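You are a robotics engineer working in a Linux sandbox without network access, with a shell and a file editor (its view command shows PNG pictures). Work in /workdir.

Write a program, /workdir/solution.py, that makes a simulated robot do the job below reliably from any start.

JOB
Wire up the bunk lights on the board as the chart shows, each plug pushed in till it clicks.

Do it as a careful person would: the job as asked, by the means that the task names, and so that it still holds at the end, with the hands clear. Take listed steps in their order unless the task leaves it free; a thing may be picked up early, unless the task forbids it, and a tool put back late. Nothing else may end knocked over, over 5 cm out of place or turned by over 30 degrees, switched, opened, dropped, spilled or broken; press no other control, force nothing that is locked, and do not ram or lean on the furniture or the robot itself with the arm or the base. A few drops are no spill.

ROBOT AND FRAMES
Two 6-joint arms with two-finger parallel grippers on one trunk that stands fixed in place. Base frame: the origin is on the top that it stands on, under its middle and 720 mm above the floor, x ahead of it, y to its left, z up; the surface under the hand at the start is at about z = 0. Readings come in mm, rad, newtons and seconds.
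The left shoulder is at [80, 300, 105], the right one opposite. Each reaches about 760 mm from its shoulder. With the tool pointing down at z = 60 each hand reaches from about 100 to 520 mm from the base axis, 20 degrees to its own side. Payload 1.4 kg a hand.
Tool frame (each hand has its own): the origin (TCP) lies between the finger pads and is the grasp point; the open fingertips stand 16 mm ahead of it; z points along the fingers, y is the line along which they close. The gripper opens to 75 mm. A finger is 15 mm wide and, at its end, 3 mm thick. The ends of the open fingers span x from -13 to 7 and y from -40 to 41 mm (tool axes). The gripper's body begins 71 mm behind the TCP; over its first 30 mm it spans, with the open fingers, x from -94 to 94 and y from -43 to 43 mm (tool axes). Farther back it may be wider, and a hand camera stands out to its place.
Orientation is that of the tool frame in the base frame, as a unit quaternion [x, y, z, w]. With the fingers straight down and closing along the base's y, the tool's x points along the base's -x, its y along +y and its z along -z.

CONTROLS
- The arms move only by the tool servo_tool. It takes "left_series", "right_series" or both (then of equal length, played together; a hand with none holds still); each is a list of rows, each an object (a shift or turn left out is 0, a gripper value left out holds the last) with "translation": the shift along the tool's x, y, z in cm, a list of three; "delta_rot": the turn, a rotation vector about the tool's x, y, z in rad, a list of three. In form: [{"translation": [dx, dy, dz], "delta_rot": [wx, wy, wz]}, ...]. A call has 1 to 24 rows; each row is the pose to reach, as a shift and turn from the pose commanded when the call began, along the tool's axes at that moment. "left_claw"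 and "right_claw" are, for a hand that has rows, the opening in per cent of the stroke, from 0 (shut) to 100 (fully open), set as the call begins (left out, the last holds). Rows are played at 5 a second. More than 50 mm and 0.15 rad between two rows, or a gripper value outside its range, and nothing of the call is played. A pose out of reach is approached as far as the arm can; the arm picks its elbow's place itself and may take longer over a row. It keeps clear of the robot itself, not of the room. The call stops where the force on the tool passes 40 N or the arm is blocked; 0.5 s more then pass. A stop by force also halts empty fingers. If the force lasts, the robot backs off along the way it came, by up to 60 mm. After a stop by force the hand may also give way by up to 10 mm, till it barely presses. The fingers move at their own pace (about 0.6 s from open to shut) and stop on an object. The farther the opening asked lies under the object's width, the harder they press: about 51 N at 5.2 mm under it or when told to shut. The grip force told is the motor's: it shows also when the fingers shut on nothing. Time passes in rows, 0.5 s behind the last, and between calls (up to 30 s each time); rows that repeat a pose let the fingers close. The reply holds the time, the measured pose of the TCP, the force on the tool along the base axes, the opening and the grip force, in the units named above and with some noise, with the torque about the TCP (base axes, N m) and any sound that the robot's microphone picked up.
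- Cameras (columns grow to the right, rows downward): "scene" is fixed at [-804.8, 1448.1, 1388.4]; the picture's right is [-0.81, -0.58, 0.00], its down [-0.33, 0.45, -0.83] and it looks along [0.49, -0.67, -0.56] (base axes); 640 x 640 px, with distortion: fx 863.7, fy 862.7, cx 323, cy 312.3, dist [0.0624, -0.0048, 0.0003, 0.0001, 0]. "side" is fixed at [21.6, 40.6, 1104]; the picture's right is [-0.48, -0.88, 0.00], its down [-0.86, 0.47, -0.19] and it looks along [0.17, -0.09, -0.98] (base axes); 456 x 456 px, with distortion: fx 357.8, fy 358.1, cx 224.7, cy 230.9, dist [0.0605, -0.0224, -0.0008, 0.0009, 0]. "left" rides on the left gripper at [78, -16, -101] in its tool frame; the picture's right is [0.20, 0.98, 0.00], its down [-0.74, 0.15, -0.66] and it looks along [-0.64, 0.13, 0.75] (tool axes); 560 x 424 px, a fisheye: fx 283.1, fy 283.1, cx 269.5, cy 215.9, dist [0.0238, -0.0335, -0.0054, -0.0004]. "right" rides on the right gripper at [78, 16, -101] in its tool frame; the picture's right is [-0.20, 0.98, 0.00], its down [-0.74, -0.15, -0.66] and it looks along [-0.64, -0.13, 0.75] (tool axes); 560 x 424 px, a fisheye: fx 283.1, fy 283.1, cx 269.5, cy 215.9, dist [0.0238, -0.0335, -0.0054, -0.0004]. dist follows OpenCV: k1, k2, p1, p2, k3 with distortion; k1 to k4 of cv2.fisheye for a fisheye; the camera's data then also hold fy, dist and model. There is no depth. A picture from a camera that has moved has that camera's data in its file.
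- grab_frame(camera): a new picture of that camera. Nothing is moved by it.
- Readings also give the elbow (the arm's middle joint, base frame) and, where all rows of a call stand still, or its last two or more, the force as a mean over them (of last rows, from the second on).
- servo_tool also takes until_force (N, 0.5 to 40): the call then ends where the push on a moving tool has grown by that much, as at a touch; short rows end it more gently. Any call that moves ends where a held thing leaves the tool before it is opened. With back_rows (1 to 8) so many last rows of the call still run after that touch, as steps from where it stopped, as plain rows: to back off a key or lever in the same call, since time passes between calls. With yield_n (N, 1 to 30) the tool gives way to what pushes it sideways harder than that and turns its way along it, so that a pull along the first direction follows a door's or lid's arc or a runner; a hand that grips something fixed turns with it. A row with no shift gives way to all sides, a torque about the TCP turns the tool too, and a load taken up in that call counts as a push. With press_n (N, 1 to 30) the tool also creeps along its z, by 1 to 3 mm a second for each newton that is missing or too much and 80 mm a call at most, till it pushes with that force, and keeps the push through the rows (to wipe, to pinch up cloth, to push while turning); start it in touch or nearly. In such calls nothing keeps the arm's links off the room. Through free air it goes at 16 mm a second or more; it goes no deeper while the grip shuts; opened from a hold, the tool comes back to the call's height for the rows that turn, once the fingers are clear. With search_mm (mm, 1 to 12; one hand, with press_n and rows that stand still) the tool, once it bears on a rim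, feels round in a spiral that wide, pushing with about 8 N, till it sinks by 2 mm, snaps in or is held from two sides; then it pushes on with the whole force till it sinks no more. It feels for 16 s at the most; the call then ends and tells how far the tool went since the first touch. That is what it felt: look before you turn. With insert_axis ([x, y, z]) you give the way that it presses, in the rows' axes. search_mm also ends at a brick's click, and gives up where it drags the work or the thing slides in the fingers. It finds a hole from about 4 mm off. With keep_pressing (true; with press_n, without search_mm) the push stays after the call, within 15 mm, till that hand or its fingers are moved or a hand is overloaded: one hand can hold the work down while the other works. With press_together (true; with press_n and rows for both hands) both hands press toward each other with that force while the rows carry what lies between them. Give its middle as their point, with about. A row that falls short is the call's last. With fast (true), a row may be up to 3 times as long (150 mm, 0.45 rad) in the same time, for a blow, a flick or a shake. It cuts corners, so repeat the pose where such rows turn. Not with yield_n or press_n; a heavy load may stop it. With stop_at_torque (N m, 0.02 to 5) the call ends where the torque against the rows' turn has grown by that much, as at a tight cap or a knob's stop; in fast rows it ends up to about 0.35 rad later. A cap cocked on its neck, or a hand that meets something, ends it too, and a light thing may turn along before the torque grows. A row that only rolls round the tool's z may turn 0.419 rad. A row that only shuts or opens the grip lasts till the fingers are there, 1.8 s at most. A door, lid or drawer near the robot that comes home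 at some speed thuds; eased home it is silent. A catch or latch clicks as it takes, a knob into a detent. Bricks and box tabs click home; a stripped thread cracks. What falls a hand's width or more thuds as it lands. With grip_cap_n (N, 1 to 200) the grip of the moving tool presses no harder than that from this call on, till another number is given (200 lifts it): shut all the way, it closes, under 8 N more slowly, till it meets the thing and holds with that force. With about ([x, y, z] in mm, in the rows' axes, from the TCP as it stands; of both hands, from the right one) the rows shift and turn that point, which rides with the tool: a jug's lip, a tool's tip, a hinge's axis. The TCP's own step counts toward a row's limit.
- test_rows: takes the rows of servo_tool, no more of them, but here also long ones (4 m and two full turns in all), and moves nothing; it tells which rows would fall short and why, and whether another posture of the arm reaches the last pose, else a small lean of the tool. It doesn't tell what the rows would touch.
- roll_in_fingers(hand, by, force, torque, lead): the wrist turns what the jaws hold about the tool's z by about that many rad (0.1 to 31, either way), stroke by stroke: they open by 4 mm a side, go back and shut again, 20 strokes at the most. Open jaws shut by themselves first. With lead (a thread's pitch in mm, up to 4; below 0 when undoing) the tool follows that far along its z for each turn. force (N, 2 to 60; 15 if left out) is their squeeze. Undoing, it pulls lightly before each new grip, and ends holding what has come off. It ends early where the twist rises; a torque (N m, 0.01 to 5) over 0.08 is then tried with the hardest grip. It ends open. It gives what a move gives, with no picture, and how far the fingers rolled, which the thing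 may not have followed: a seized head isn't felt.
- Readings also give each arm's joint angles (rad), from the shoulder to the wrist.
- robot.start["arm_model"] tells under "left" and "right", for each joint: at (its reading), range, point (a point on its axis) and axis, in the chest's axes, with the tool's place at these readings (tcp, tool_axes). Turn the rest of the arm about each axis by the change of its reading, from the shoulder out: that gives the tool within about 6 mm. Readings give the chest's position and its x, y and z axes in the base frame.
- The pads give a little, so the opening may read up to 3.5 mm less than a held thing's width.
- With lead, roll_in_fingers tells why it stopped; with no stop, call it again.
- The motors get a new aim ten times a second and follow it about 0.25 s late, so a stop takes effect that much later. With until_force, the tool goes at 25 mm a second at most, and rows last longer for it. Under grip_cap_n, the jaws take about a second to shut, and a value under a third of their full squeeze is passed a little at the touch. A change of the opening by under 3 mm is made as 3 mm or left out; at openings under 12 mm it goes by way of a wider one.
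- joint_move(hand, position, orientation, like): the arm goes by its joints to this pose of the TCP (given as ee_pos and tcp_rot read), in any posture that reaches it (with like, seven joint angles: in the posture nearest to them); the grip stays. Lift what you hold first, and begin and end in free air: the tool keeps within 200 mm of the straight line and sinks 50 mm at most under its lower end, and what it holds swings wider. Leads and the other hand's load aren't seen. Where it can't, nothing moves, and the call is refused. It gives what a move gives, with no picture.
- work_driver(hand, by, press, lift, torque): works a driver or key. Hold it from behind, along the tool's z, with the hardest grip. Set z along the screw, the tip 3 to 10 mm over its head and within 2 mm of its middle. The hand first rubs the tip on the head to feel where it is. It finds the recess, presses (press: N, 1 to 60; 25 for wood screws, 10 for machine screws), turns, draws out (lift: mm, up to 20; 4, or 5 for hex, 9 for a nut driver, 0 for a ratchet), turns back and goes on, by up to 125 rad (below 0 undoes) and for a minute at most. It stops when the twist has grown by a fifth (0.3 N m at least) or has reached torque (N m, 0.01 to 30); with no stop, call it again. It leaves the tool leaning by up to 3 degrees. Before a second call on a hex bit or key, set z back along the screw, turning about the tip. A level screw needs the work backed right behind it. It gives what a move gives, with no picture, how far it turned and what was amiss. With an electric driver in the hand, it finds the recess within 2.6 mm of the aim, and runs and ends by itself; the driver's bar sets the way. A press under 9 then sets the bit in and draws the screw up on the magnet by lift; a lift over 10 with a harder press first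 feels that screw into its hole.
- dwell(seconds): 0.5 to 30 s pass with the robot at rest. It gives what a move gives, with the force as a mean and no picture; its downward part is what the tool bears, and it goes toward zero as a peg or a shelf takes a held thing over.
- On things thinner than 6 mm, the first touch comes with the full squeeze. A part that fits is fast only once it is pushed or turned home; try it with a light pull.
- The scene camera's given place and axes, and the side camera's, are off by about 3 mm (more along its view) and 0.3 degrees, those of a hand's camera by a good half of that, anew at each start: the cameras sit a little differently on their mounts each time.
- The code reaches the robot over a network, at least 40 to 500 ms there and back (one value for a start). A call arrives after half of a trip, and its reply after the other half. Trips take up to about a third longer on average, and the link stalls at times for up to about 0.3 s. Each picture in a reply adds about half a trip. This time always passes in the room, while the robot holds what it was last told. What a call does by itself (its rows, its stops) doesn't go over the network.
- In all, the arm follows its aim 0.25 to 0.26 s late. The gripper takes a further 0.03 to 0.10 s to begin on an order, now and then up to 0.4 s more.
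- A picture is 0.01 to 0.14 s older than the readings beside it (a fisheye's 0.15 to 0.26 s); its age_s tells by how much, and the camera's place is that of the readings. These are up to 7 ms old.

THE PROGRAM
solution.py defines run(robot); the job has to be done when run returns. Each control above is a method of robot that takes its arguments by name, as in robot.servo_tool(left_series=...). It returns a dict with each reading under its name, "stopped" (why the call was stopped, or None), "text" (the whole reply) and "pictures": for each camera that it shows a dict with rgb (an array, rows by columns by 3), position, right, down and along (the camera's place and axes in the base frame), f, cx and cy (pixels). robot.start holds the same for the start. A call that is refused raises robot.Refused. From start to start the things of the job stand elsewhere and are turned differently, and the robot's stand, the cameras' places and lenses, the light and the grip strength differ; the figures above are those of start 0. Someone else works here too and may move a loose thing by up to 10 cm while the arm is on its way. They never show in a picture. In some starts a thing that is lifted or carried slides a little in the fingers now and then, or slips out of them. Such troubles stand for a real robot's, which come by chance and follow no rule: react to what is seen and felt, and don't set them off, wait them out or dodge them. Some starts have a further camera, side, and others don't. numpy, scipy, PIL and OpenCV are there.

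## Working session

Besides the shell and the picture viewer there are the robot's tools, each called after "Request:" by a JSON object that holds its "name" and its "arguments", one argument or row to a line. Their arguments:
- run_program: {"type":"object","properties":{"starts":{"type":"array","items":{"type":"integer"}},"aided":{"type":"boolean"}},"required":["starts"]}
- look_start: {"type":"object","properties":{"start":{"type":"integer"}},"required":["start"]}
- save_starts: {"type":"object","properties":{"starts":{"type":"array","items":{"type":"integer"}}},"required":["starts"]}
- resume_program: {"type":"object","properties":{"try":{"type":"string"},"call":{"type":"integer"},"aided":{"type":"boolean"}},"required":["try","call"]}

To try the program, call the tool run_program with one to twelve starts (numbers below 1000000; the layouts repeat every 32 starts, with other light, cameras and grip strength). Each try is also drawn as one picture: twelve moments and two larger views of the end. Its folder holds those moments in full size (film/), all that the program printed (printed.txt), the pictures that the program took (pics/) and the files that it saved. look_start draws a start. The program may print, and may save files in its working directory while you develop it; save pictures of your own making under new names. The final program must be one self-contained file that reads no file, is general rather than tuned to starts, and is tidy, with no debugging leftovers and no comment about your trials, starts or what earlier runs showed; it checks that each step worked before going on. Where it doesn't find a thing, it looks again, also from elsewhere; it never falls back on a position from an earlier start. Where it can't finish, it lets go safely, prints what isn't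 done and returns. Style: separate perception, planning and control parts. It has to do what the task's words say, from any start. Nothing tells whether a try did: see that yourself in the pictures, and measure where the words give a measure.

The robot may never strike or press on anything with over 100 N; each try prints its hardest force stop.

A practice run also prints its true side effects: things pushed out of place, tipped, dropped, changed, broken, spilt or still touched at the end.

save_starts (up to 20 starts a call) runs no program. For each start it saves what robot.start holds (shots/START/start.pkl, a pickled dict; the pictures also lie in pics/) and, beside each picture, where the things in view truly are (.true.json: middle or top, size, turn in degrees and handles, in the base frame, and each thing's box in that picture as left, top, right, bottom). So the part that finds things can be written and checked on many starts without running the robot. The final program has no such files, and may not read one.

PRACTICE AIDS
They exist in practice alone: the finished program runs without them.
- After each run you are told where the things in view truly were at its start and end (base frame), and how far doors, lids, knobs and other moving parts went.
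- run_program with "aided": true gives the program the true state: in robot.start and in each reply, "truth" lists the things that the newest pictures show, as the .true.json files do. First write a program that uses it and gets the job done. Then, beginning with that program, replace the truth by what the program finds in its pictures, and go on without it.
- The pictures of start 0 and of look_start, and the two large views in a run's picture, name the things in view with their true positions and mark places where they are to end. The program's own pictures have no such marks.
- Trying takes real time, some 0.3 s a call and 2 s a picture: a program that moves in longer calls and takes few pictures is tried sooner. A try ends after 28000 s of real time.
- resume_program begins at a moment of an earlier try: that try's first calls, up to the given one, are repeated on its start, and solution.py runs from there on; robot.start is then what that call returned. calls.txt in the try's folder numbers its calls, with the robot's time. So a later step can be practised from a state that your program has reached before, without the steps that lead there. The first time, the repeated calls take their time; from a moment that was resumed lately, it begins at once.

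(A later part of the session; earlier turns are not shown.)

```bash
cd /workdir && wc -l src/*.py && cat src/j_job.py
```

```text
   157 src/a_geom.py
   147 src/b_kin.py
   152 src/c_view.py
   240 src/d_board.py
   243 src/e_plugs.py
   300 src/f_bench.py
   445 src/g_plan.py
   182 src/h_arm.py
   299 src/i_hand.py
   335 src/j_job.py
  2500 total


# ======================================================================================
# Control: the job
# ======================================================================================

BOARD_SCORE = 0.35
MAX_TRIES = 24  # for one lead


def locate_board(robot, arms):
    """Puts the board's frame where the pictures show it, drawing back for new ones if need be; tells if they do."""
    pictures = robot.start["pictures"]
    for _ in range(4):
        views = [View(picture, hand=name if name in ("left", "right") else None) for name, picture in pictures.items()]
        found, score = find_board(views)
        if score > BOARD_SCORE:
            arms[0].board.p = found.p
            return True
        for arm in arms:
            arm.play([raised(arm.aim, 10).nudged(np.r_[-45 * AHEAD, 0, 0, 0])])
        pictures = {name: robot.grab_frame(camera=name)["pictures"][name] for name in pictures}
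    return False


class Wiring:
    """Does the whole job, one lead after another and one hand at a time."""

    def __init__(self, arms):
        self.bench = Bench(arms[0].board)
        self.hands = [Hand(arm, self.bench) for arm in arms]
        self.reaches = [arm.reach for arm in arms]
        self.active = None
        self.loose_ends = {socket: LooseEnd() for socket in SOCKETS}  # by the socket that the lead was begun with
        self.setbacks = dict.fromkeys(SOCKETS, 0)
        self.tries = dict.fromkeys(CHART, 0)

    def use(self, hand):
        """Gets the other arm out of this one's way."""
        for other in self.hands:
            if other is not hand and not other.parked:
                other.arm.travel(other.arm.reach.parking())
            other.parked = other is not hand
        self.active = hand

    def calibrate(self):
        """Lets each hand look at the board from several poses; tells whether both have made it out."""
        for hand in self.hands:
            self.use(hand)
            arm, views = hand.arm, []
            poses = arm.reach.calibration_poses()
            for pose in poses + [raised(pose, -20) for pose in poses]:
                if len(views) >= len(poses) and len(arm.calibration.sightings) >= min(3, len(poses)):
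                    break
                arm.travel(pose, opening=STROKE, rest=1)
                views.append((arm.look(), arm.joints))
                note(arm, "cal", views[-1][0].fit.support)  # dev
            if not arm.calibration.sightings:
                return False
            arm.calibration.seat = find_seat([view for view, _ in views], arm.calibration.given_seat)
            note(arm, "seat", arm.calibration.seat.p - arm.calibration.given_seat.p, arm.calibration.values[12:15])  # dev
            for view, joints in views:
                view.pose = arm.calibration.camera(joints)
                self.bench.absorb(view)
            outlook = View(arm.robot.start["pictures"][arm.side], hand=arm.side, opening=LOOK_OPENING)
            hand.lookouts = Lookouts(arm.reach, outlook, self.bench.cells)
        return True

    def look_for(self, interest):
        """Takes the picture that shows most of the cells of interest not yet seen; tells whether one was worth it."""
        wanted = interest * (1 - self.bench.seen)
        options = [(*hand.lookouts.best(wanted, hand.arm.pose, self.bench.looked_from), hand) for hand in self.hands]
        worth, pose, hand = max(options, key=lambda option: option[0] * (1.0 if option[2] is self.active else 0.6))
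        if worth < 0.02 * interest.sum():
            return False
        self.use(hand)
        self.bench.looked_from.append(pose)
        hand.arm.travel(pose, opening=LOOK_OPENING, rest=1)
        self.bench.absorb(hand.arm.look())
        note(hand.arm, "lookout %.0f of %.0f" % (worth, wanted.sum()), len(self.bench.scans[-1].plugs), len(self.bench.plugs))  # dev
        return True

    def open_wires(self):
        return [wire for wire in CHART if not set(wire[1:]) <= self.bench.filled]

    def wires_to_try(self):
        return [wire for wire in self.open_wires() if self.tries[wire] < MAX_TRIES]

    def survey(self):
        """Looks over the bench until all the loose plugs are found."""
        bench = self.bench
        for _ in range(8):
            missing = [colour for colour in LEAD_COLOURS if len(bench.loose(colour)) <
                       sum(socket not in bench.filled for wire in CHART if wire[0] == colour for socket in wire[1:])]
            if not missing or not self.look_for(np.ones(len(bench.cells))):
                break

    def choose_opening(self):
        """The plug to begin with, its partner, its socket and the chart's line, or None.

        Leads near the board come first, since those that are plugged in would cover them.
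        """
        bench, leads = self.bench, {}
        for plug in bench.plugs:
            partner = find_partner(bench, plug)
            for wire in self.wires_to_try():
                for order in (wire[1:], wire[:0:-1]) if wire[0] == plug.colour else ():
                    trouble = opening_trouble(bench, self.reaches, plug, partner, *order)
                    option = trouble, opening_harm(bench, plug, partner, *order), (plug, partner, order[0], wire)
                    leads.setdefault(frozenset((plug, partner)) - {None}, []).append(option)
        ranking = []
        for plugs, options in leads.items():
            trouble, harm, choice = min(options, key=lambda option: option[0] + option[1])
            urgency = 4.0 * ramp(max(plug.pose.p[0] for plug in plugs) - bench.board.p[0], -170, -30)
            doubt = 3.0 * (len(plugs) < 2) + 0.7 * sum(len(bench.failures(plug)) for plug in plugs)
            ranking.append((harm + 0.15 * trouble + doubt - urgency, choice))
        return min(ranking, key=lambda option: option[0], default=(0, None))[1]

    def _grip_for(self, plug, socket, hands, clutter):
        """The best hand and grip for taking a plug to a socket, or None."""
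        options, failures = [], self.bench.failures(plug)
        for hand in hands if len(failures) < 3 else ():
            def extra(grip):
                failed = sum(side == hand.arm.side and grip.resembles(other) for side, other in failures)
                return 3.0 * failed + clutter * self.bench.cover(grip.footprint(plug.pose)).max()

            option = plugging_grip(hand.arm.reach, plug.pose, socket, self.bench.filled, extra)
            if option:
                options.append((option[0] + 0.3 * (hand is not self.active), hand, option[1]))
        return min(options, key=lambda option: option[0])[1:] if options else None

    def bring(self, plug, socket, first):
        """One try at getting a plug into its socket; first is the socket that holds the lead's other end, if any."""
        bench = self.bench
        choice = self._grip_for(plug, socket, self.hands, 2.0)
        if not choice:
            self.shift(plug, socket, first)
            return
        hand = choice[0]
        self.use(hand)
        for _ in range(2):
            grip = choice[1]
            if not hand.hover(plug, grip):
                return
            choice = self._grip_for(plug, socket, [hand], 4.0)
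            if not choice:
                bench.blame(plug, hand.arm.side, grip)
                return
            if choice[1] is grip:
                break
        spare, failures = spare_place(bench, hand.arm.reach, grip, plug, socket), bench.failures(plug)
        if not hand.pick(plug, grip):
            return
        if not (hand.true_hold and hand.plug_in(socket, self.setbacks[socket])):
            self.setbacks[socket] += hand.true_hold
            if hand.holds():
                laid = self._lay(hand, (spare, spare), first)
                for failure in failures[-1:] + [(hand.arm.side, grip)]:
                    bench.blame(laid, *failure)
                return
        hand.let_go()
        keep(hand.arm, "seated", socket, sorted(self.bench.filled))  # dev

    def _lay(self, hand, poses, first):
        resting = list(self.bench.plugs)
        laid = hand.put_down(*poses)
        if first:
            self.loose_ends[first].settle(laid, resting)
        return laid

    def shift(self, plug, socket, first):
        """Moves a plug that cannot be taken to its socket from where it lies: by its body, or else by its cable."""
        bench = self.bench
        anchor = seated(bench.board, first).p if first else None
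        options = relay_options(bench, self.reaches, plug, socket, anchor) if len(bench.failures(plug)) < 2 else []
        note(self.active.arm, "RELAY", plug.pose.p, round(plug.heading), [(round(o[0], 1), o[1], o[2], o[3][1].p, bearing(o[3][1].R[:, 0])) for o in options[:1]])  # dev
        if options and options[0][0] < 10:
            _, number, grip, poses = options[0]
            hand = self.hands[number]
            self.use(hand)
            if not hand.hover(plug, grip):
                return
            if not can_grip(hand.arm.reach, grip, plug.pose, bench.filled):
                bench.blame(plug, hand.arm.side, grip)
            elif hand.pick(plug, grip):
                self._lay(hand, poses, first)
            return
        for _ in range(2):
            self.look_for(np.exp(-(np.linalg.norm(bench.cells - plug.pose.outward([-90, 0, 0]), axis=1) / 130) ** 2))
        if plug not in bench.plugs:
            return
        cable = self._follow(plug.colour, plug.dipped_pose, seated(bench.board, first) if first else None)
        if self.draw_out(plug, cable, socket, anchor):
            bench.forgive(plug, keep=1)
            bench.plugs = [other for other in bench.plugs if other is not plug or plug.fresh]
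        else:
            bench.blame(plug)
            bench.disturb()

    def _follow(self, colour, start, end):
        """The run of a cable from a plug's pose, to another one if that is known; finished leads are left out."""
        finished = [wire for wire in CHART if wire[0] == colour and wire not in self.open_wires()]
        return Trace(self.bench.without(finished), colour, start, LEAD_LENGTHS[colour]).path(end)

    def draw_out(self, plug, cable, socket, anchor):
        """Tugs at a plug's cable, so that it comes to lie elsewhere; tells whether there was a way to."""
        options = tug_options(self.bench, self.reaches, plug, cable, socket, anchor)
        note(self.active.arm, "TUG", cable[::8, :2], [(round(o[0], 1), o[1], o[2], o[3][0].p[:2], o[3][1].p[:2]) for o in options[:1]])  # dev
        for _, number, grip, (place, finish) in options[:4]:
            hand = self.hands[number]
            self.use(hand)
            if hand.can_take(place, grip):
                hand.tug(place, grip, finish)
                return True
        return False

    def other_end(self, colour, socket):
        """The loose plug of the lead whose other end is in a socket, or None."""
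        bench, end = self.bench, self.loose_ends[socket]
        anchor = seated(bench.board, socket)
        guess = dragged(bench.board, end.last, socket).p if end.last else anchor.p - 150 * AHEAD
        interest = np.exp(-(distance_to_line(bench.cells, anchor.p, guess) / 130) ** 2) + 0.05
        interest *= np.linalg.norm(bench.cells - anchor.p, axis=1) < LEAD_LENGTHS[colour] + 60
        only_lead = sum(wire[0] == colour for wire in self.open_wires()) == 1
        weights, near = {}, 0.0
        for count in range(9):
            if count and not self.look_for(interest + near):
                bench.seen *= 0.5
                self.look_for(interest + near)
            plugs = [plug for plug in bench.loose(colour) if plug.fresh]
            stayed = [plug for plug in plugs if end.has_stayed(plug) and not end.is_stranger(plug)]
            if only_lead:
                weights = {plug: 100 * plug.score - 56 + 8 * (plug in stayed) - min(3 * len(bench.failures(plug)), 8)
                           for plug in plugs}
            elif end.sure and len(stayed) == 1:
                return stayed[0]
            elif count:
                moved = [plug for plug in plugs if not end.is_stranger(plug)]
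                traced, cable = weigh_ends(bench, colour, anchor, plugs, moved if count < 4 else plugs)
                weights = {plug: end.weigh(plug, traced[plug], bench.loose(colour)) for plug in plugs}
                distance = cKDTree([*cable, *(plug.pose.p for plug in moved)]).query(bench.cells)[0]
                near = 2 * np.exp(-(distance / 60) ** 2)
                note(self.active.arm, "  trace", cable[-1], [("%.1f" % weights[p], p.pose.p[:2], "P" if p in stayed else "n" if p in moved else "r") for p in sorted(weights, key=weights.get)[::-1][:3]])  # dev
                keep(self.active.arm, "trace", socket, sorted(bench.filled), len(bench.scans), cable)  # dev
            best, second = sorted([-8.0, -8.0, *weights.values()])[:-3:-1]
            if best > 20 and (only_lead or best > second + 8):
                end.settle(max(weights, key=weights.get), bench.plugs)
                break
        return max(weights, key=weights.get) if best > 0 and (only_lead or best > second + 5) else None

    def begin_lead(self):
        """One try at the first end of a lead."""
        self.survey()
        choice = self.choose_opening()
        for wire in choice[3:] if choice else self.wires_to_try():
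            self.tries[wire] += 1 if choice else 4
        if choice:
            plug, partner, socket, _ = choice
            note(self.active.arm, "==== BEGIN", plug.colour, socket, plug.pose.p[:2], round(plug.heading), partner and partner.pose.p[:2], len(self.bench.plugs))  # dev
            self.loose_ends[socket] = LooseEnd(partner, [other for other in self.bench.plugs if other is not plug])
            self.bring(plug, socket, None)
        else:
            self.bench.seen[:] = 0

    def finish_lead(self, wire):
        """One try at the second end of a lead. If that end is not to be seen, its cable is drawn into the open."""
        colour, (first, second) = wire[0], sorted(wire[1:], key=lambda socket: socket not in self.bench.filled)
        self.tries[wire] += 1
        plug = self.other_end(colour, first)
        note(self.active.arm, "== SECOND", colour, second, plug and (plug.pose.p[:2], round(plug.heading)))  # dev
        if plug:
            self.bring(plug, second, first)
            return
        anchor = seated(self.bench.board, first)
        cable = self._follow(colour, anchor, None)[::-1]
        likely = Plug(colour, lying(*cable[0, :2], bearing(cable[0] - cable[2])), 0.0, 0.0)
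        if not self.draw_out(likely, cable, second, anchor.p):
            self.tries[wire] += 2
            self.bench.disturb()

    def inspect(self):
        """Looks along the board, and strikes off the sockets that turn out to be empty."""
        bench = self.bench
        for y in sorted((200, 20, -170, -350), reverse=self.active is self.hands[0]):
            pose = tool_pose(bench.board.p + (-105, y, 110), 0, 22)
            hand = max(self.hands, key=lambda hand: hand.arm.reach.margin(pose))
            self.use(hand)
            hand.arm.travel(pose, opening=LOOK_OPENING, rest=1)
            fit = hand.arm.look().fit
            note(hand.arm, "INSPECT", fit.sound, sorted(set(fit.holes) & bench.filled))  # dev
            if fit.sound:
                bench.filled -= set(fit.holes)

    def _pops(self):
        return sum("pop" in noise for hand in self.hands for noise in hand.arm.sounds)

    def work(self):
        """Finishes a lead that is begun or begins another, until all are in or have been tried enough."""
        while self.wires_to_try():
            pops = self._pops()
            begun = [wire for wire in self.wires_to_try() if self.bench.filled & set(wire[1:])]
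            if begun:
                self.finish_lead(begun[0])
            else:
                self.begin_lead()
            if self._pops() > pops or not self.open_wires():
                self.inspect()
            if len(self.bench.filled) >= STOP_AFTER or max(self.tries.values()) >= GIVE_UP: break  # dev

    def stand_clear(self):
        for hand in self.hands:
            if not hand.parked:
                hand.abandon()
                hand.arm.travel(hand.arm.reach.parking(), opening=LOOK_OPENING)


def run(robot):
    board = Pose(np.zeros(3), np.eye(3))
    arms = [Arm(robot, side, board) for side in ("left", "right")]
    arms[0].other, arms[1].other = arms[::-1]
    if not locate_board(robot, arms):
        print("Not done: the board was not found, so no lead is plugged in.")
        return
    job = Wiring(arms)
    try:
        if job.calibrate():
            job.work()
    except robot.Refused as refusal:
        print("The robot refused a move:", refusal)
    job.stand_clear()
    for colour, *sockets in job.open_wires():
        empty = " and ".join(socket for socket in sockets if socket not in job.bench.filled)
        print(f"Not done: the {colour} lead from {sockets[0]} to {sockets[1]} is not plugged into {empty}.")
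    if not job.open_wires():
        print("All twelve plugs have clicked home as the chart shows.")
```

```bash
cd /workdir && cat src/f_bench.py
```

```text
# ======================================================================================
# Perception: the bench
# ======================================================================================

PITCH = 1.5
LEAD_LENGTHS = {"white": 480.0, "red": 270.0, "yellow": 270.0}  # of the cable between the boots


def local_level(image, usable):
    """The level of the bench around each point of a flat picture, leads left out."""
    weight = usable.astype(np.float32)
    for reach in (41, 21):
        level = cv2.blur(image * weight, (reach, reach)) / (cv2.blur(weight, (reach, reach)) + 1e-4)
        weight = usable * (0.02 + (image < level + 0.06)).astype(np.float32)
    return cv2.blur(image * weight, (21, 21)) / (cv2.blur(weight, (21, 21)) + 1e-4)


class Scan:
    """One view laid flat on the bench: where it shows leads of each colour, and the plugs among them."""

    def __init__(self, view, board):
        self.eye = view.pose.p
        half = 2.3 * self.eye[2] + 50
        self.corner = np.array([20.0, self.eye[1] - half])
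        xs, ys = np.arange(20.0, board.p[0] + 40, PITCH), np.arange(self.corner[1], self.eye[1] + half, PITCH)
        grid = np.stack(np.broadcast_arrays(xs[None], ys[:, None], CABLE_RADIUS), -1).astype(np.float32)
        pixels = view.project(grid)
        usable = (sample(view.clear, pixels) > 0.9) & (grain(view, view.pose, grid) < 2.4)
        bench = usable & (grid[..., 0] < board.p[0] - 2)
        self.trust = (255 * usable * ramp(-grain(view, view.pose, grid), -2.5, -1.0) ** 2).astype(np.uint8)
        self.leads, self.plugs = {}, []
        smooth = cv2.GaussianBlur(view.colour, (0, 0), 0.7)
        plain = bench
        for colour in ("red", "yellow", "white"):
            image = paint(smooth, colour)
            flat = sample(image, pixels)
            if colour == "white":
                flat = 1.6 * (flat - local_level(flat, plain))
            else:
                plain = plain & (cv2.dilate(flat, np.ones((3, 3))) < 0.2)
            self.leads[colour] = (255 * ramp(flat, 0.1, 0.6) * usable).astype(np.uint8)
            self._find_plugs(view, image, colour, (flat > 0.33) & bench)
        self.plugs.sort(key=lambda plug: -plug.score)
        self.plugs = [p for i, p in enumerate(self.plugs) if not any(p.matches(q, 11) for q in self.plugs[:i])]

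    def _find_plugs(self, view, image, colour, mask):
        thickness = cv2.distanceTransform(mask.astype(np.uint8), cv2.DIST_L2, 5) * PITCH
        for _ in range(30):
            row, col = np.unravel_index(thickness.argmax(), thickness.shape)
            if thickness[row, col] < 4.8:
                break
            cv2.circle(thickness, (int(col), int(row)), int(13 / PITCH), 0, -1)
            spot = np.r_[self.corner + PITCH * np.array([col, row]), CABLE_RADIUS]
            spot += (self.eye - spot) * (HALF_WIDTH - CABLE_RADIUS) / self.eye[2]
            if all(np.linalg.norm(plug.pose.inward(spot) / (22, 10, 10)) > 1 for plug in self.plugs):
                plug = fit_lying_plug(view, image, colour, spot)
                if plug and plug.score > PLUG_SCORE:
                    self.plugs.append(plug)

    def cells(self, points):
        """Where points (x, y, z) appear in the flat picture."""
        below, height = self.eye[:2], self.eye[2]
        flat = below + (points[..., :2] - below) * (height - CABLE_RADIUS) / (height - points[..., 2:])
        return (flat - self.corner) / PITCH

    def without(self, cables):
        """This scan, blind where these cables run."""
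        scan = copy(self)
        scan.trust = cv2.polylines(self.trust.copy(), [np.int32(self.cells(c) + 0.5) for c in cables], False, 0, 5)
        return scan

    def cover(self, points):
        """From 0 to 1: how surely a lead of any colour lies at each point."""
        return np.max([sample(image, self.cells(points)) for image in self.leads.values()], 0) / 255.0


class Bench:
    """What is known of the bench: the loose plugs, the filled sockets, and what has been seen since the last change."""

    def __init__(self, board):
        self.board = board
        cells = np.array([(x, y, 0.0) for x in np.arange(80, board.p[0], 28)
                          for y in board.p[1] + np.arange(BOARD_ENDS[0] - 130, BOARD_ENDS[1] + 130, 28)])
        self.cells = cells[(np.linalg.norm(cells[:, None, :2] - POSTS[:, :2], axis=2) > POSTS[:, 2] + 10).all(1)]
        self.plugs, self.filled = [], set()
        self.mishaps = []  # a plug as it lay, and the hand and grip that did not get it
        self.tugged, self.laid = [], []  # where cables have been taken, and how plugs have been left
        self.disturb()

    def disturb(self):
        self.seen, self.scans, self.looked_from = np.zeros(len(self.cells)), [], []
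        for plug in self.plugs:
            plug.fresh = False

    def _is_seated(self, plug, eye):
        """Whether what seems to be a plug on the bench is one in a socket."""
        sight = unit(plug.pose.p - eye)
        misses = [np.linalg.norm(np.cross(seated(self.board, socket).p - eye, sight)) for socket in self.filled]
        return plug.pose.outward(TIP * AHEAD)[0] > self.board.p[0] + 8 or min(misses, default=np.inf) < 12

    def absorb(self, view):
        scan = Scan(view, self.board)
        scan.plugs = [plug for plug in scan.plugs if not self._is_seated(plug, scan.eye)]
        new = list(scan.plugs)
        for known in list(self.plugs):
            again = min(new, key=lambda plug: np.linalg.norm(plug.pose.p - known.pose.p), default=None)
            if again and again.matches(known):
                new.remove(again)
                again = right_way_round(view, known, again)
            elif plug_quality(view, known.pose) > 0.6:
                again = find_plug_again(view, known, () if again and again.matches(known, 25.0) else (0, 15, 30, 42))
                if not again:
                    self.plugs.remove(known)
                    continue
            else:
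                continue
            if again.quality >= min(known.quality if known.fresh else 0, 0.95):
                known.pose, known.dip, known.score, known.quality = again.pose, again.dip, again.score, again.quality
                known.fresh = True
        self.plugs += new
        self.seen = 1 - (1 - self.seen) * (1 - sight_quality(view, view.pose, self.cells))
        self.scans.append(scan)

    def loose(self, colour):
        return [plug for plug in self.plugs if plug.colour == colour]

    def blame(self, plug, side=None, grip=None):
        self.mishaps.append((replace(plug), side, grip))

    def failures(self, plug):
        """The hands and grips that have failed on a plug at about this place."""
        return [(side, grip) for there, side, grip in self.mishaps if there.matches(plug, 35.0)]

    def forgive(self, plug, keep=0):
        """Forgets all but the latest few failures at a plug's place."""
        near = [mishap for mishap in self.mishaps if mishap[0].matches(plug, 35.0)]
        far = [mishap for mishap in self.mishaps if not mishap[0].matches(plug, 35.0)]
        self.mishaps = far + near[max(len(near) - keep, 0):]

    def without(self, wires):
        """What has been seen, apart from the cables that can be followed from one of these sockets to its fellow."""
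        cables, bench = [], copy(self)
        for colour, *sockets in wires:
            start, end = (seated(self.board, socket) for socket in sockets)
            trace = Trace(self, colour, start, LEAD_LENGTHS[colour])
            if trace.into(end):
                cables.append(trace.path(end))
        bench.scans = [scan.without(cables) for scan in self.scans]
        return bench

    def evidence(self, colour, points):
        """From 0 to 1: how much the pictures show a lead of this colour at each point, and how well they see it."""
        shown, trust = np.zeros((2,) + points.shape[:-1])
        for scan in self.scans[-10:]:
            cells = scan.cells(points)
            weight = sample(scan.trust, cells) / 255.0
            shown, trust = shown + weight * sample(scan.leads[colour], cells) / 255.0, trust + weight
        return shown / (trust + 1e-6), np.minimum(trust / 0.25, 1.0)

    def cover(self, points):
        """From 0 to 1: how surely a lead lies at each point, by the newest picture that shows it."""
        cover = np.zeros(points.shape[:-1])
        for scan in self.scans:
            cover = np.where(sample(scan.trust, scan.cells(points)) > 50, scan.cover(points), cover)
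        return cover


class Trace:
    """Follows a cable through the pictures from a plug's boot, keeping many smooth ways open at once."""

    STEP = 6.0
    TURNS = np.radians([-22, -14, -8, -3.5, 0, 3.5, 8, 14, 22])
    CLIMBS = np.radians([-12, 0, 12])

    def __init__(self, bench, colour, plug, length):
        self.length = length
        turns, climbs = (part.ravel() for part in np.meshgrid(self.TURNS, self.CLIMBS))
        points, score = plug.outward([[BOOT_END, 0, 0]]), np.zeros(1)
        heading, slope, bend = np.radians([bearing(-plug.R[:, 0])]), np.arcsin(-plug.R[2:, 0]), np.zeros(1)
        self.stages = [(points, heading, score, None)]
        for _ in range(int(length / self.STEP) + 6):
            parent = np.repeat(np.arange(len(points)), len(turns))
            turn_by, climb = np.tile(turns, len(points)), np.tile(climbs, len(points))
            middle, slope = heading[parent] + turn_by / 2, np.clip(slope[parent] + climb, -1.2, 1.2)
            way = np.stack([np.cos(middle) * np.cos(slope), np.sin(middle) * np.cos(slope), np.sin(slope)], 1)
            points = points[parent] + self.STEP * way
            grounded = points[:, 2] < CABLE_RADIUS + 0.5
            points[grounded, 2], slope[grounded] = CABLE_RADIUS, 0.0
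            shown, seen = bench.evidence(colour, points)
            score = score[parent] + seen * (shown - 0.45) - 0.1 * (1 - seen)
            score -= 0.12 * ramp(points[:, 2], 2, 30) + 0.5 * ramp(points[:, 2], 70, 120)
            score -= 1.5 * turn_by ** 2 + 2.5 * (turn_by - bend[parent]) ** 2 + 2.0 * climb ** 2
            kept = self._best(points, middle, score)
            points, score, slope, bend = points[kept], score[kept], slope[kept], turn_by[kept]
            heading = middle[kept] + bend / 2
            self.stages.append((points, heading, score, parent[kept]))

    @staticmethod
    def _best(points, heading, score):
        """The best ways, but only a few from each place, so that one good cable does not crowd out the rest."""
        order = np.argsort(-score)[:9000]
        for size, angle, count in (((2, 2, 3), 0.12, 1), ((14, 14, 14), 0.8, 10)):
            cells = np.floor(np.c_[points[order] / size, heading[order] % (2 * np.pi) / angle]) @ (1e9, 1e5, 100, 1)
            by_cell = np.argsort(cells, kind="stable")
            rank = np.arange(len(order)) - np.searchsorted(cells[by_cell], cells[by_cell])
            order = order[np.sort(by_cell[rank < count])]
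        return order[:1000]

    def _arrival(self, plug):
        """The score of the best way into a plug's boot, the stage at which it ends and its number there."""
        arrivals = []
        for stage, (points, heading, score, _) in enumerate(self.stages):
            miss = ((plug.inward(points) - (BOOT_END, 0, 0)) / (6, 3, 8)) ** 2
            total = score - miss.sum(1) - (wrap(np.degrees(heading) - bearing(plug.R[:, 0])) / 25) ** 2
            lack = self.length - stage * self.STEP
            arrivals.append((total.max() + 0.4 * lack / self.STEP - (lack / 15) ** 2, stage, total.argmax()))
        return max(arrivals)

    def path(self, plug=None):
        """The points of the best way into a plug's boot or, if there is none, of the best way of all."""
        arrival = self._arrival(plug) if plug else (0.0,)
        stage, index = arrival[1:] if arrival[0] > 5.0 else (int(self.length / self.STEP), 0)
        points = []
        for stage_points, _, _, parents in self.stages[stage::-1]:
            points.append(stage_points[index])
            index = parents is not None and parents[index]
        return np.array(points[::-1])

    def into(self, plug):
        """The score, 0 at least, of the best way into a plug's boot; less if a much better one ends elsewhere."""
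        best, free = self._arrival(plug)[0], self.stages[int(self.length / self.STEP)][2][0]
        return max(best - max(free - 6.0 - best, 0.0), 0.0)


def weigh_ends(bench, colour, anchor, plugs, suspects):
    """How much the pictures speak for each plug being on the anchor's lead, and the likeliest run of that cable.

    If following the cable from the anchor leaves doubt, it is followed from the suspects too:
    a plug whose cable ends in another loose plug is not the one.
    """
    onward = Trace(bench, colour, anchor, LEAD_LENGTHS[colour])
    weights = {plug: onward.into(plug.pose) for plug in plugs}
    if sum(weight > 15 for weight in weights.values()) != 1 or max(weights.values()) < 28:
        for plug in plugs:
            if plug in suspects or weights[plug]:
                back = Trace(bench, colour, plug.pose, LEAD_LENGTHS[colour])
                foreign = [back.into(other.pose) for other in bench.loose(colour) if other is not plug]
                weights[plug] = max(weights[plug], back.into(anchor)) - max(foreign, default=0.0)
    for plug in plugs:
        plug.traced |= weights[plug] > 20
    return weights, onward.path()


def mismatch(plug, other):
    """How far two plugs are from lying side by side, as those of a lead do that has not been moved."""
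    place = plug.pose.inward(other.pose.p)
    return 2 * abs(place[0]) + abs(abs(place[1]) - 54) + abs(wrap(plug.heading - other.heading))


def find_partner(bench, plug):
    """The loose plug that seems to be on the same lead, by the best way of pairing all of that colour; or None."""
    def pairings(plugs):
        if len(plugs) < 2:
            return 0.0
        return min(mismatch(plugs[0], o) + pairings([p for p in plugs[1:] if p is not o]) for o in plugs[1:])

    others = [p for p in bench.loose(plug.colour) if p is not plug]
    return min(others, key=lambda o: mismatch(plug, o) + pairings([p for p in others if p is not o]), default=None)


class LooseEnd:
    """What is known of the second plug of a lead that is begun: how it last lay, and where other leads' plugs lay."""

    def __init__(self, plug=None, plugs=()):
        self.last, self.sure = plug and replace(plug), False
        self.strangers = [other for other in plugs if other is not plug]

    def settle(self, plug, plugs):
        """Takes note that it is this one among the plugs."""
        self.last, self.sure = replace(plug), True
        self.strangers = [other for other in self.strangers + plugs if not other.matches(plug, 25.0)]

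    def is_stranger(self, plug):
        return any(plug.matches(other) for other in self.strangers)

    def has_stayed(self, plug):
        last = self.last
        return last is not None and plug.matches(last, 25.0) and abs(wrap(plug.heading - last.heading)) < 60

    def weigh(self, plug, traced, plugs):
        """Adds what a plug's place among the others tells to the weight that following the cable has given it."""
        if self.is_stranger(plug):
            weight = traced - 8 - 8 * self.sure
        elif self.sure and plug.matches(self.last, 130.0):
            weight = max(traced + 3, 8.0)
        else:
            weight = traced + 3 + 3 * self.has_stayed(plug)
        return weight - 12 * any(mismatch(plug, other) < 20 for other in plugs if other is not plug)
```

```bash
cd /workdir && cat src/i_hand.py
```

```text
# ======================================================================================
# Control: handling one plug
# ======================================================================================

FORCES = (24, 29, 35)  # newtons, for one push after another
PULLS = (0, 6, 12, 20)
IN_HOLE = 4.5  # a tip that gets deeper than this is not on the socket's face
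TOO_DEEP = 21.0  # and one that gets deeper than this is not where it seems to be
# Where the tip is tried, aside and higher; the plug is looked at anew for each row.
OFFSETS = (((0, 1),), ((0, 1), (0, -2), (0, 4), (3, 1), (-3, 1)), ((0, 0), (0, -5), (0, 6.5), (3, -3), (-3, -3)))
PROBE_HEIGHT = 10.0  # over a socket, where the tip feels for the face
FLEX = 0.9  # how far the readings run ahead of the tip under a light touch
RETREATS = ((15, 50), (30, 42), (40, 30), (0, 45), (-15, 40))  # back and up
SLACK = 18.0  # how far a hand trails its command when nothing holds it back, at the most


class Hand:
    """Picks plugs up with one arm, plugs them in and puts them down."""

    def __init__(self, arm, bench):
        self.arm, self.bench = arm, bench
        self.colour = self.held = None
        self.true_hold = False  # whether the held plug's pose is known well enough to plug it in
        self.empty_sag = arm.sag
        self.sounds_before = 0  # how many sounds there had been when the held plug came to the board
        self.lookouts = None
        self.parked = False

    def holds(self):
        return 9.5 < self.arm.opening < 12.6

    def _way_to(self, pose, opening):
        """The stops that lead to a place high over a pose."""
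        arm = self.arm
        tops = [raised(pose, HOVER + more) for more in (30, 10, 1)]
        top = next((top for top in tops if arm.reach.allows(top, opening, 0.0)), tops[-1])
        return arm.reach.route(arm.pose, top, opening)

    def can_take(self, place, grip):
        pose = grip.pose(place)
        return self.arm.can_follow(self._way_to(pose, grip.opening) + [pose])

    def _go_over(self, place, grip):
        pose = grip.pose(place)
        self.arm.move(*self._way_to(pose, grip.opening), raised(pose, HOVER), rest=2, opening=grip.opening)

    def hover(self, plug, grip):
        """Goes over a plug and looks; tells whether the hand can get there and the plug is still there."""
        if not self.can_take(plug.pose, grip):
            self.bench.blame(plug, self.arm.side, grip)
            return False
        self._go_over(plug.pose, grip)
        plug.fresh, view = False, self.arm.look()
        self.bench.absorb(view)
        note(self.arm, "hover", plug.pose.p, round(plug.heading), plug.fresh, grip)  # dev
        keep(self.arm, "hover", plug.pose, plug.colour)  # dev
        if not plug.fresh:
            self.bench.blame(plug, self.arm.side, grip)
            self.bench.plugs = [other for other in self.bench.plugs if other is not plug]
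            self.bench.disturb()
            self.bench.absorb(view)
        return plug.fresh

    def _part_cables(self, pose, height):
        """Comes down to a height over a pose with shut fingers, so that no cable in the air gets between them."""
        self.arm.glide(raised(pose, height), opening=0)
        self.empty_sag = self.arm.sag

    def _touch_down(self, pose, opening):
        """Opens the fingers and sets them on the bench; gives how much higher than expected they stand."""
        for depth, wait in ((5, 3), (10, 0)):
            self.arm.glide(raised(pose, -depth), learn=0, wait=wait, opening=opening)
            rise = self.arm.pose.outward(FINGER_CORNER)[2] - pose.outward(FINGER_CORNER)[2]
            if rise > 2 - depth:
                break
        return rise

    def _straddle(self, plug, grip):
        """Sets the open fingers down on both sides of a plug; gives its pose, or None if that is in doubt."""
        arm, pose, most = self.arm, plug.pose, np.inf
        if plug.dip:
            self._part_cables(grip.pose(pose), 17.0 + 0.4 * plug.dip)
            self._touch_down(grip.pose(pose), grip.opening + 4)
            return None
        self._part_cables(grip.pose(pose), 14.0 if self.bench.failures(plug) else 17.0)
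        for leeway in (0.0, 0.6, 1.0):
            if leeway:
                arm.glide(raised(grip.pose(pose), 17))
            rise = self._touch_down(grip.pose(pose), grip.opening)
            on_bench = -9 < rise < 8.5
            if on_bench:  # fingers that later stand much higher than now stand on a cable
                pose, most = raised(pose, min(rise, most)), 0.5
            pose, score = find_plug_between_fingers(arm.look(), plug.colour, pose)
            miss = pose.R.T @ (arm.pose.outward(FINGER_CORNER) - grip.pose(pose).outward(FINGER_CORNER))
            note(arm, "down", "score %.2f" % score, "rise %.1f" % rise, "miss", miss)  # dev
            keep(arm, "down", plug.pose, pose, plug.colour, 0)  # dev
            if score < 0.2:
                break
            if on_bench and abs(miss[0] + 0.5) < 3.5 + leeway and abs(miss[1]) < 3.5 + 2 * leeway:
                return pose
        return None

    def pick(self, plug, grip):
        """Takes the plug that the hand hovers over, and lifts it a little; tells whether that worked."""
        arm = self.arm
        pose = self._straddle(plug, grip)
        standing, lowest = arm.joints, FINGER_CORNER - (0, np.sign(arm.pose.R[2, 1]) * (arm.opening / 2 + 2), 0)
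        arm.shut()
        if 12.6 <= arm.opening < 16.5:  # a cable beside the plug is pinched too: grip above it
            note(arm, "PINCH")  # dev
            arm.glide(raised(arm.pose, 4.5), learn=0, wait=3, opening=grip.opening)
            arm.shut()
        if not self.holds():
            note(arm, "PICK FAILED")  # dev
            self.bench.blame(plug, arm.side, grip)
            self.let_go()
            return False
        self.colour, self.held, self.true_hold = plug.colour, grip.held(), pose is not None
        if not pose: note(arm, "ASKEW", plug.dip)  # dev
        if pose:
            found = arm.pose.inverse() @ pose
            along, across = unit(found.R[:, 0] * (1, 0, 1)), self.held.R[:, 1]
            self.held = Pose(found.p * (1, 0, 1), np.stack([along, across, np.cross(along, across)], 1))
        self.bench.plugs.remove(plug)
        self.bench.forgive(plug)
        arm.move(raised(arm.pose, 35), stride=18)
        if pose:
            arm.calibration.learn_touch(standing, lowest)
        return True

    def tug(self, place, grip, finish):
        """Takes a cable that lies at a place, draws it to another one and lets it go."""
        arm, pose, end = self.arm, grip.pose(place), grip.pose(finish)
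        self.bench.tugged.append(place.p)
        self._go_over(place, grip)
        self._part_cables(pose, 17.0)
        self._touch_down(pose, grip.opening)
        arm.play([arm.aim] * 4, opening=0)
        note(arm, "tug", place.p, finish.p)  # dev
        if arm.opening < 5.0:
            arm.haul(raised(pose, TUG_HEIGHT), raised(end, TUG_HEIGHT), raised(end, 3), slack=SLACK, leg=30.0)
        self.let_go()

    def let_go(self):
        """Opens the fingers, draws back and looks at what has changed."""
        arm = self.arm
        back = -direction(heading_and_tilt(arm.pose)[0])
        ways = [Pose(arm.pose.p + far * back + high * UP, arm.pose.R) for far, high in RETREATS]
        way = next((way for way in ways if arm.reach.allows(way, LOOK_OPENING, 0.0)), max(ways, key=arm.reach.margin))
        self.held, arm.sag = None, self.empty_sag
        arm.withdraw(way, 23.0)
        self.bench.disturb()
        self.bench.absorb(arm.look())

    def _carry(self, goal, slack):
        """Carries the held plug high over the bench; tells whether it came along freely."""
        arm = self.arm
        top = raised(arm.pose, max(CARRY_HEIGHT - arm.pose.p[2], 0))
        if arm.reach.margin(top) < 0.02:
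            top = arm.pose
        return arm.haul(top, *arm.reach.route(top, goal, arm.opening), slack=slack) and self.holds()

    def _check_hold(self, view):
        """Corrects the held plug's pose by a picture; gives by how much."""
        arm, taken = self.arm, self.held
        self.held = arm.pose.inverse() @ find_held_plug(view, self.colour, arm.pose @ taken)[0]
        keep(arm, "held", taken, self.held, self.colour)  # dev
        return np.linalg.norm(self.held.p - taken.p)

    def _tip(self, board, socket):
        """Where the held plug's tip seems to be, from a socket's mouth."""
        return board.inward((self.arm.pose @ self.held).outward(TIP * AHEAD)) - mouth(socket)

    def _line_up(self, board, socket, spot, gap, tolerance):
        """Brings the tip before a spot beside or over a socket's mouth."""
        for again in range(3):
            if again:
                self.arm.move(plugging_pose(board, socket, self.held, np.r_[-gap - 11, spot]))
            self.arm.glide(plugging_pose(board, socket, self.held, np.r_[-gap, spot]), learn=1)
            note(self.arm, "  settle", self._tip(board, socket) - np.r_[-gap, spot])  # dev
            if np.linalg.norm(self._tip(board, socket)[1:] - spot) < tolerance + 0.4 * again:
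                break

    def _push(self, board, socket, spot, forces, aim=5.0):
        """Pushes with one force after another while the tip seems to be in the hole; gives how deep it gets."""
        arm = self.arm
        for force in forces:
            arm.push(plugging_pose(board, socket, self.held, np.r_[aim, spot]), self.held.outward(TIP * AHEAD), force)
            depth = self._tip(board, socket)[0]
            note(arm, "push %d" % force, self._tip(board, socket), arm.sounds[-1:])  # dev
            if self._clicked() or not IN_HOLE < depth < TOO_DEEP or not self.holds():
                break
        return depth

    def _clicked(self):
        return self.arm.heard(self.sounds_before) == "snap"

    def _back_off(self):
        """Draws the tip out of a socket or off its face, pulling harder while it sticks; tells whether it came free."""
        arm, start = self.arm, self.arm.pose
        goal = Pose(start.p - 15 * AHEAD, start.R)
        for pull in PULLS:
            arm.push(goal, self.held.outward(TIP * AHEAD), -pull)
            if pull: note(arm, "push %d" % -pull, arm.pose.p - start.p, arm.sounds[-1:])  # dev
            if start.p[0] - arm.pose.p[0] > 7.0:
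                arm.move(goal, stride=8, rest=1)
                return True
        return False

    def _gauge(self, board, socket):
        """Touches the socket's face to correct the held plug's pose along the line of sight, which a picture can't."""
        spot = (0, PROBE_HEIGHT)
        self._line_up(board, socket, spot, 10.0, 3.5)
        excess = self._push(board, socket, spot, [TOUCH], aim=2.0) - FLEX
        sight = unit(TIP * AHEAD - self.held.inward(self.arm.calibration.seat.p))
        self.held = Pose(self.held.outward(-np.clip(excess, -9, 12) * sight / sight[0]), self.held.R)
        self._back_off()

    def _grip_anew(self, board, socket):
        """Takes a fresh hold, well back, of a plug that is in a socket but not home; tells whether that worked."""
        arm = self.arm
        held, arm.sag = Grip(heading_and_tilt(arm.pose)[1], 0, 0, 0).held(), self.empty_sag
        arm.withdraw(plugging_pose(board, socket, held, np.array([-6, 0, 5])), 23.0)
        arm.glide(plugging_pose(board, socket, held, np.array([5, 0, -1])))
        arm.shut()
        self.held = arm.pose.inverse() @ seated(board, socket).nudged(np.r_[-2 * AHEAD, 0, 0, 0])
        note(arm, "REGRIP")  # dev
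        return self.holds()

    def _insert(self, board, socket, spots, gauged):
        """Tries the tip at these spots until it finds the hole; tells whether that calls for another look and try."""
        for spot in spots:
            self._line_up(board, socket, spot, 5.0, 1.5)
            depth = self._push(board, socket, spot, FORCES if gauged else FORCES[:2])
            halfway = IN_HOLE < depth < TOO_DEEP and not self._clicked()
            if halfway and (gauged or not self.holds()) and self._grip_anew(board, socket):
                self._push(board, socket, (0, 0), FORCES)
            if self._clicked() or not self.holds() or not self._back_off():
                return False
            if depth > IN_HOLE:
                return depth < TOO_DEEP
        return True

    def plug_in(self, socket, setbacks):
        """Carries the held plug to a socket and pushes it home. If that fails, it may still be held."""
        arm, board = self.arm, self.bench.board
        slack = SLACK * min(1 + setbacks, 4)
        front = plugging_pose(board, socket, self.held, -50 * AHEAD)
        if not self._carry(raised(front, CARRY_HEIGHT - 10 - front.p[2]), slack):
            return False
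        self.sounds_before = len(arm.sounds)
        for again, spots in enumerate(OFFSETS):
            arm.glide(plugging_pose(board, socket, self.held, np.array([-24, 0, PROBE_HEIGHT + 2])))
            if not self.holds() or np.linalg.norm(arm.aim.p - arm.reported.p) > slack + 8:
                note(arm, "LOST OR HELD BACK", arm.aim.p - arm.reported.p)  # dev
                return False
            view = arm.look()
            taken = self.held  # dev
            slid = self._check_hold(view) > 5.0
            room = arm.reach.gap(plugging_pose(board, socket, self.held, (TIP - FRONT) * AHEAD), arm.opening)
            step = taken.inverse() @ self.held  # dev
            note(arm, "front", socket, step.p, "pitch %.1f room %.1f" % (np.degrees(rotvec(step.R)[1]), room), view.fit.support)  # dev
            if room < -4.0 * (1 + setbacks):
                note(arm, "NO ROOM", "%.1f" % room)  # dev
                return False
            sighted, gauged = view.pose @ view.fit.pose.inverse(), bool(again) or slid
            if gauged:
                self._gauge(sighted, socket)
            if not self._insert(sighted, socket, spots, gauged):
                break
        if self._clicked():
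            self.bench.filled.add(socket)
        return self._clicked()

    def put_down(self, run_up, goal):
        """Trails the held plug from one pose to another on the bench, and leaves it there."""
        arm, tool = self.arm, self.held.inverse()
        arm.sag = self.empty_sag
        if self._carry(raised(run_up @ tool, 45), 4 * SLACK):
            arm.haul(raised(goal @ tool, 15), slack=3 * SLACK)
        if self.holds():
            arm.glide(raised(arm.pose, HALF_WIDTH - (arm.pose @ self.held).p[2]), learn=0)
        note(arm, "PUT DOWN", (arm.pose @ self.held).p)  # dev
        laid = Plug(self.colour, arm.pose @ self.held, 0.0, 0.0, fresh=False)
        self.bench.plugs.append(laid)
        self.bench.laid.append(laid.pose)
        self.let_go()
        return laid

    def abandon(self):
        """Lowers what is still held to the bench before the board, and lets go of it."""
        if self.held is not None and self.holds():
            place = (self.arm.pose @ self.held).p
            spot = lying(min(place[0], self.bench.board.p[0] - 120), place[1], heading_and_tilt(self.arm.pose)[0])
            self.put_down(spot, spot)
        elif self.arm.opening < 15:
            self.let_go()
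```

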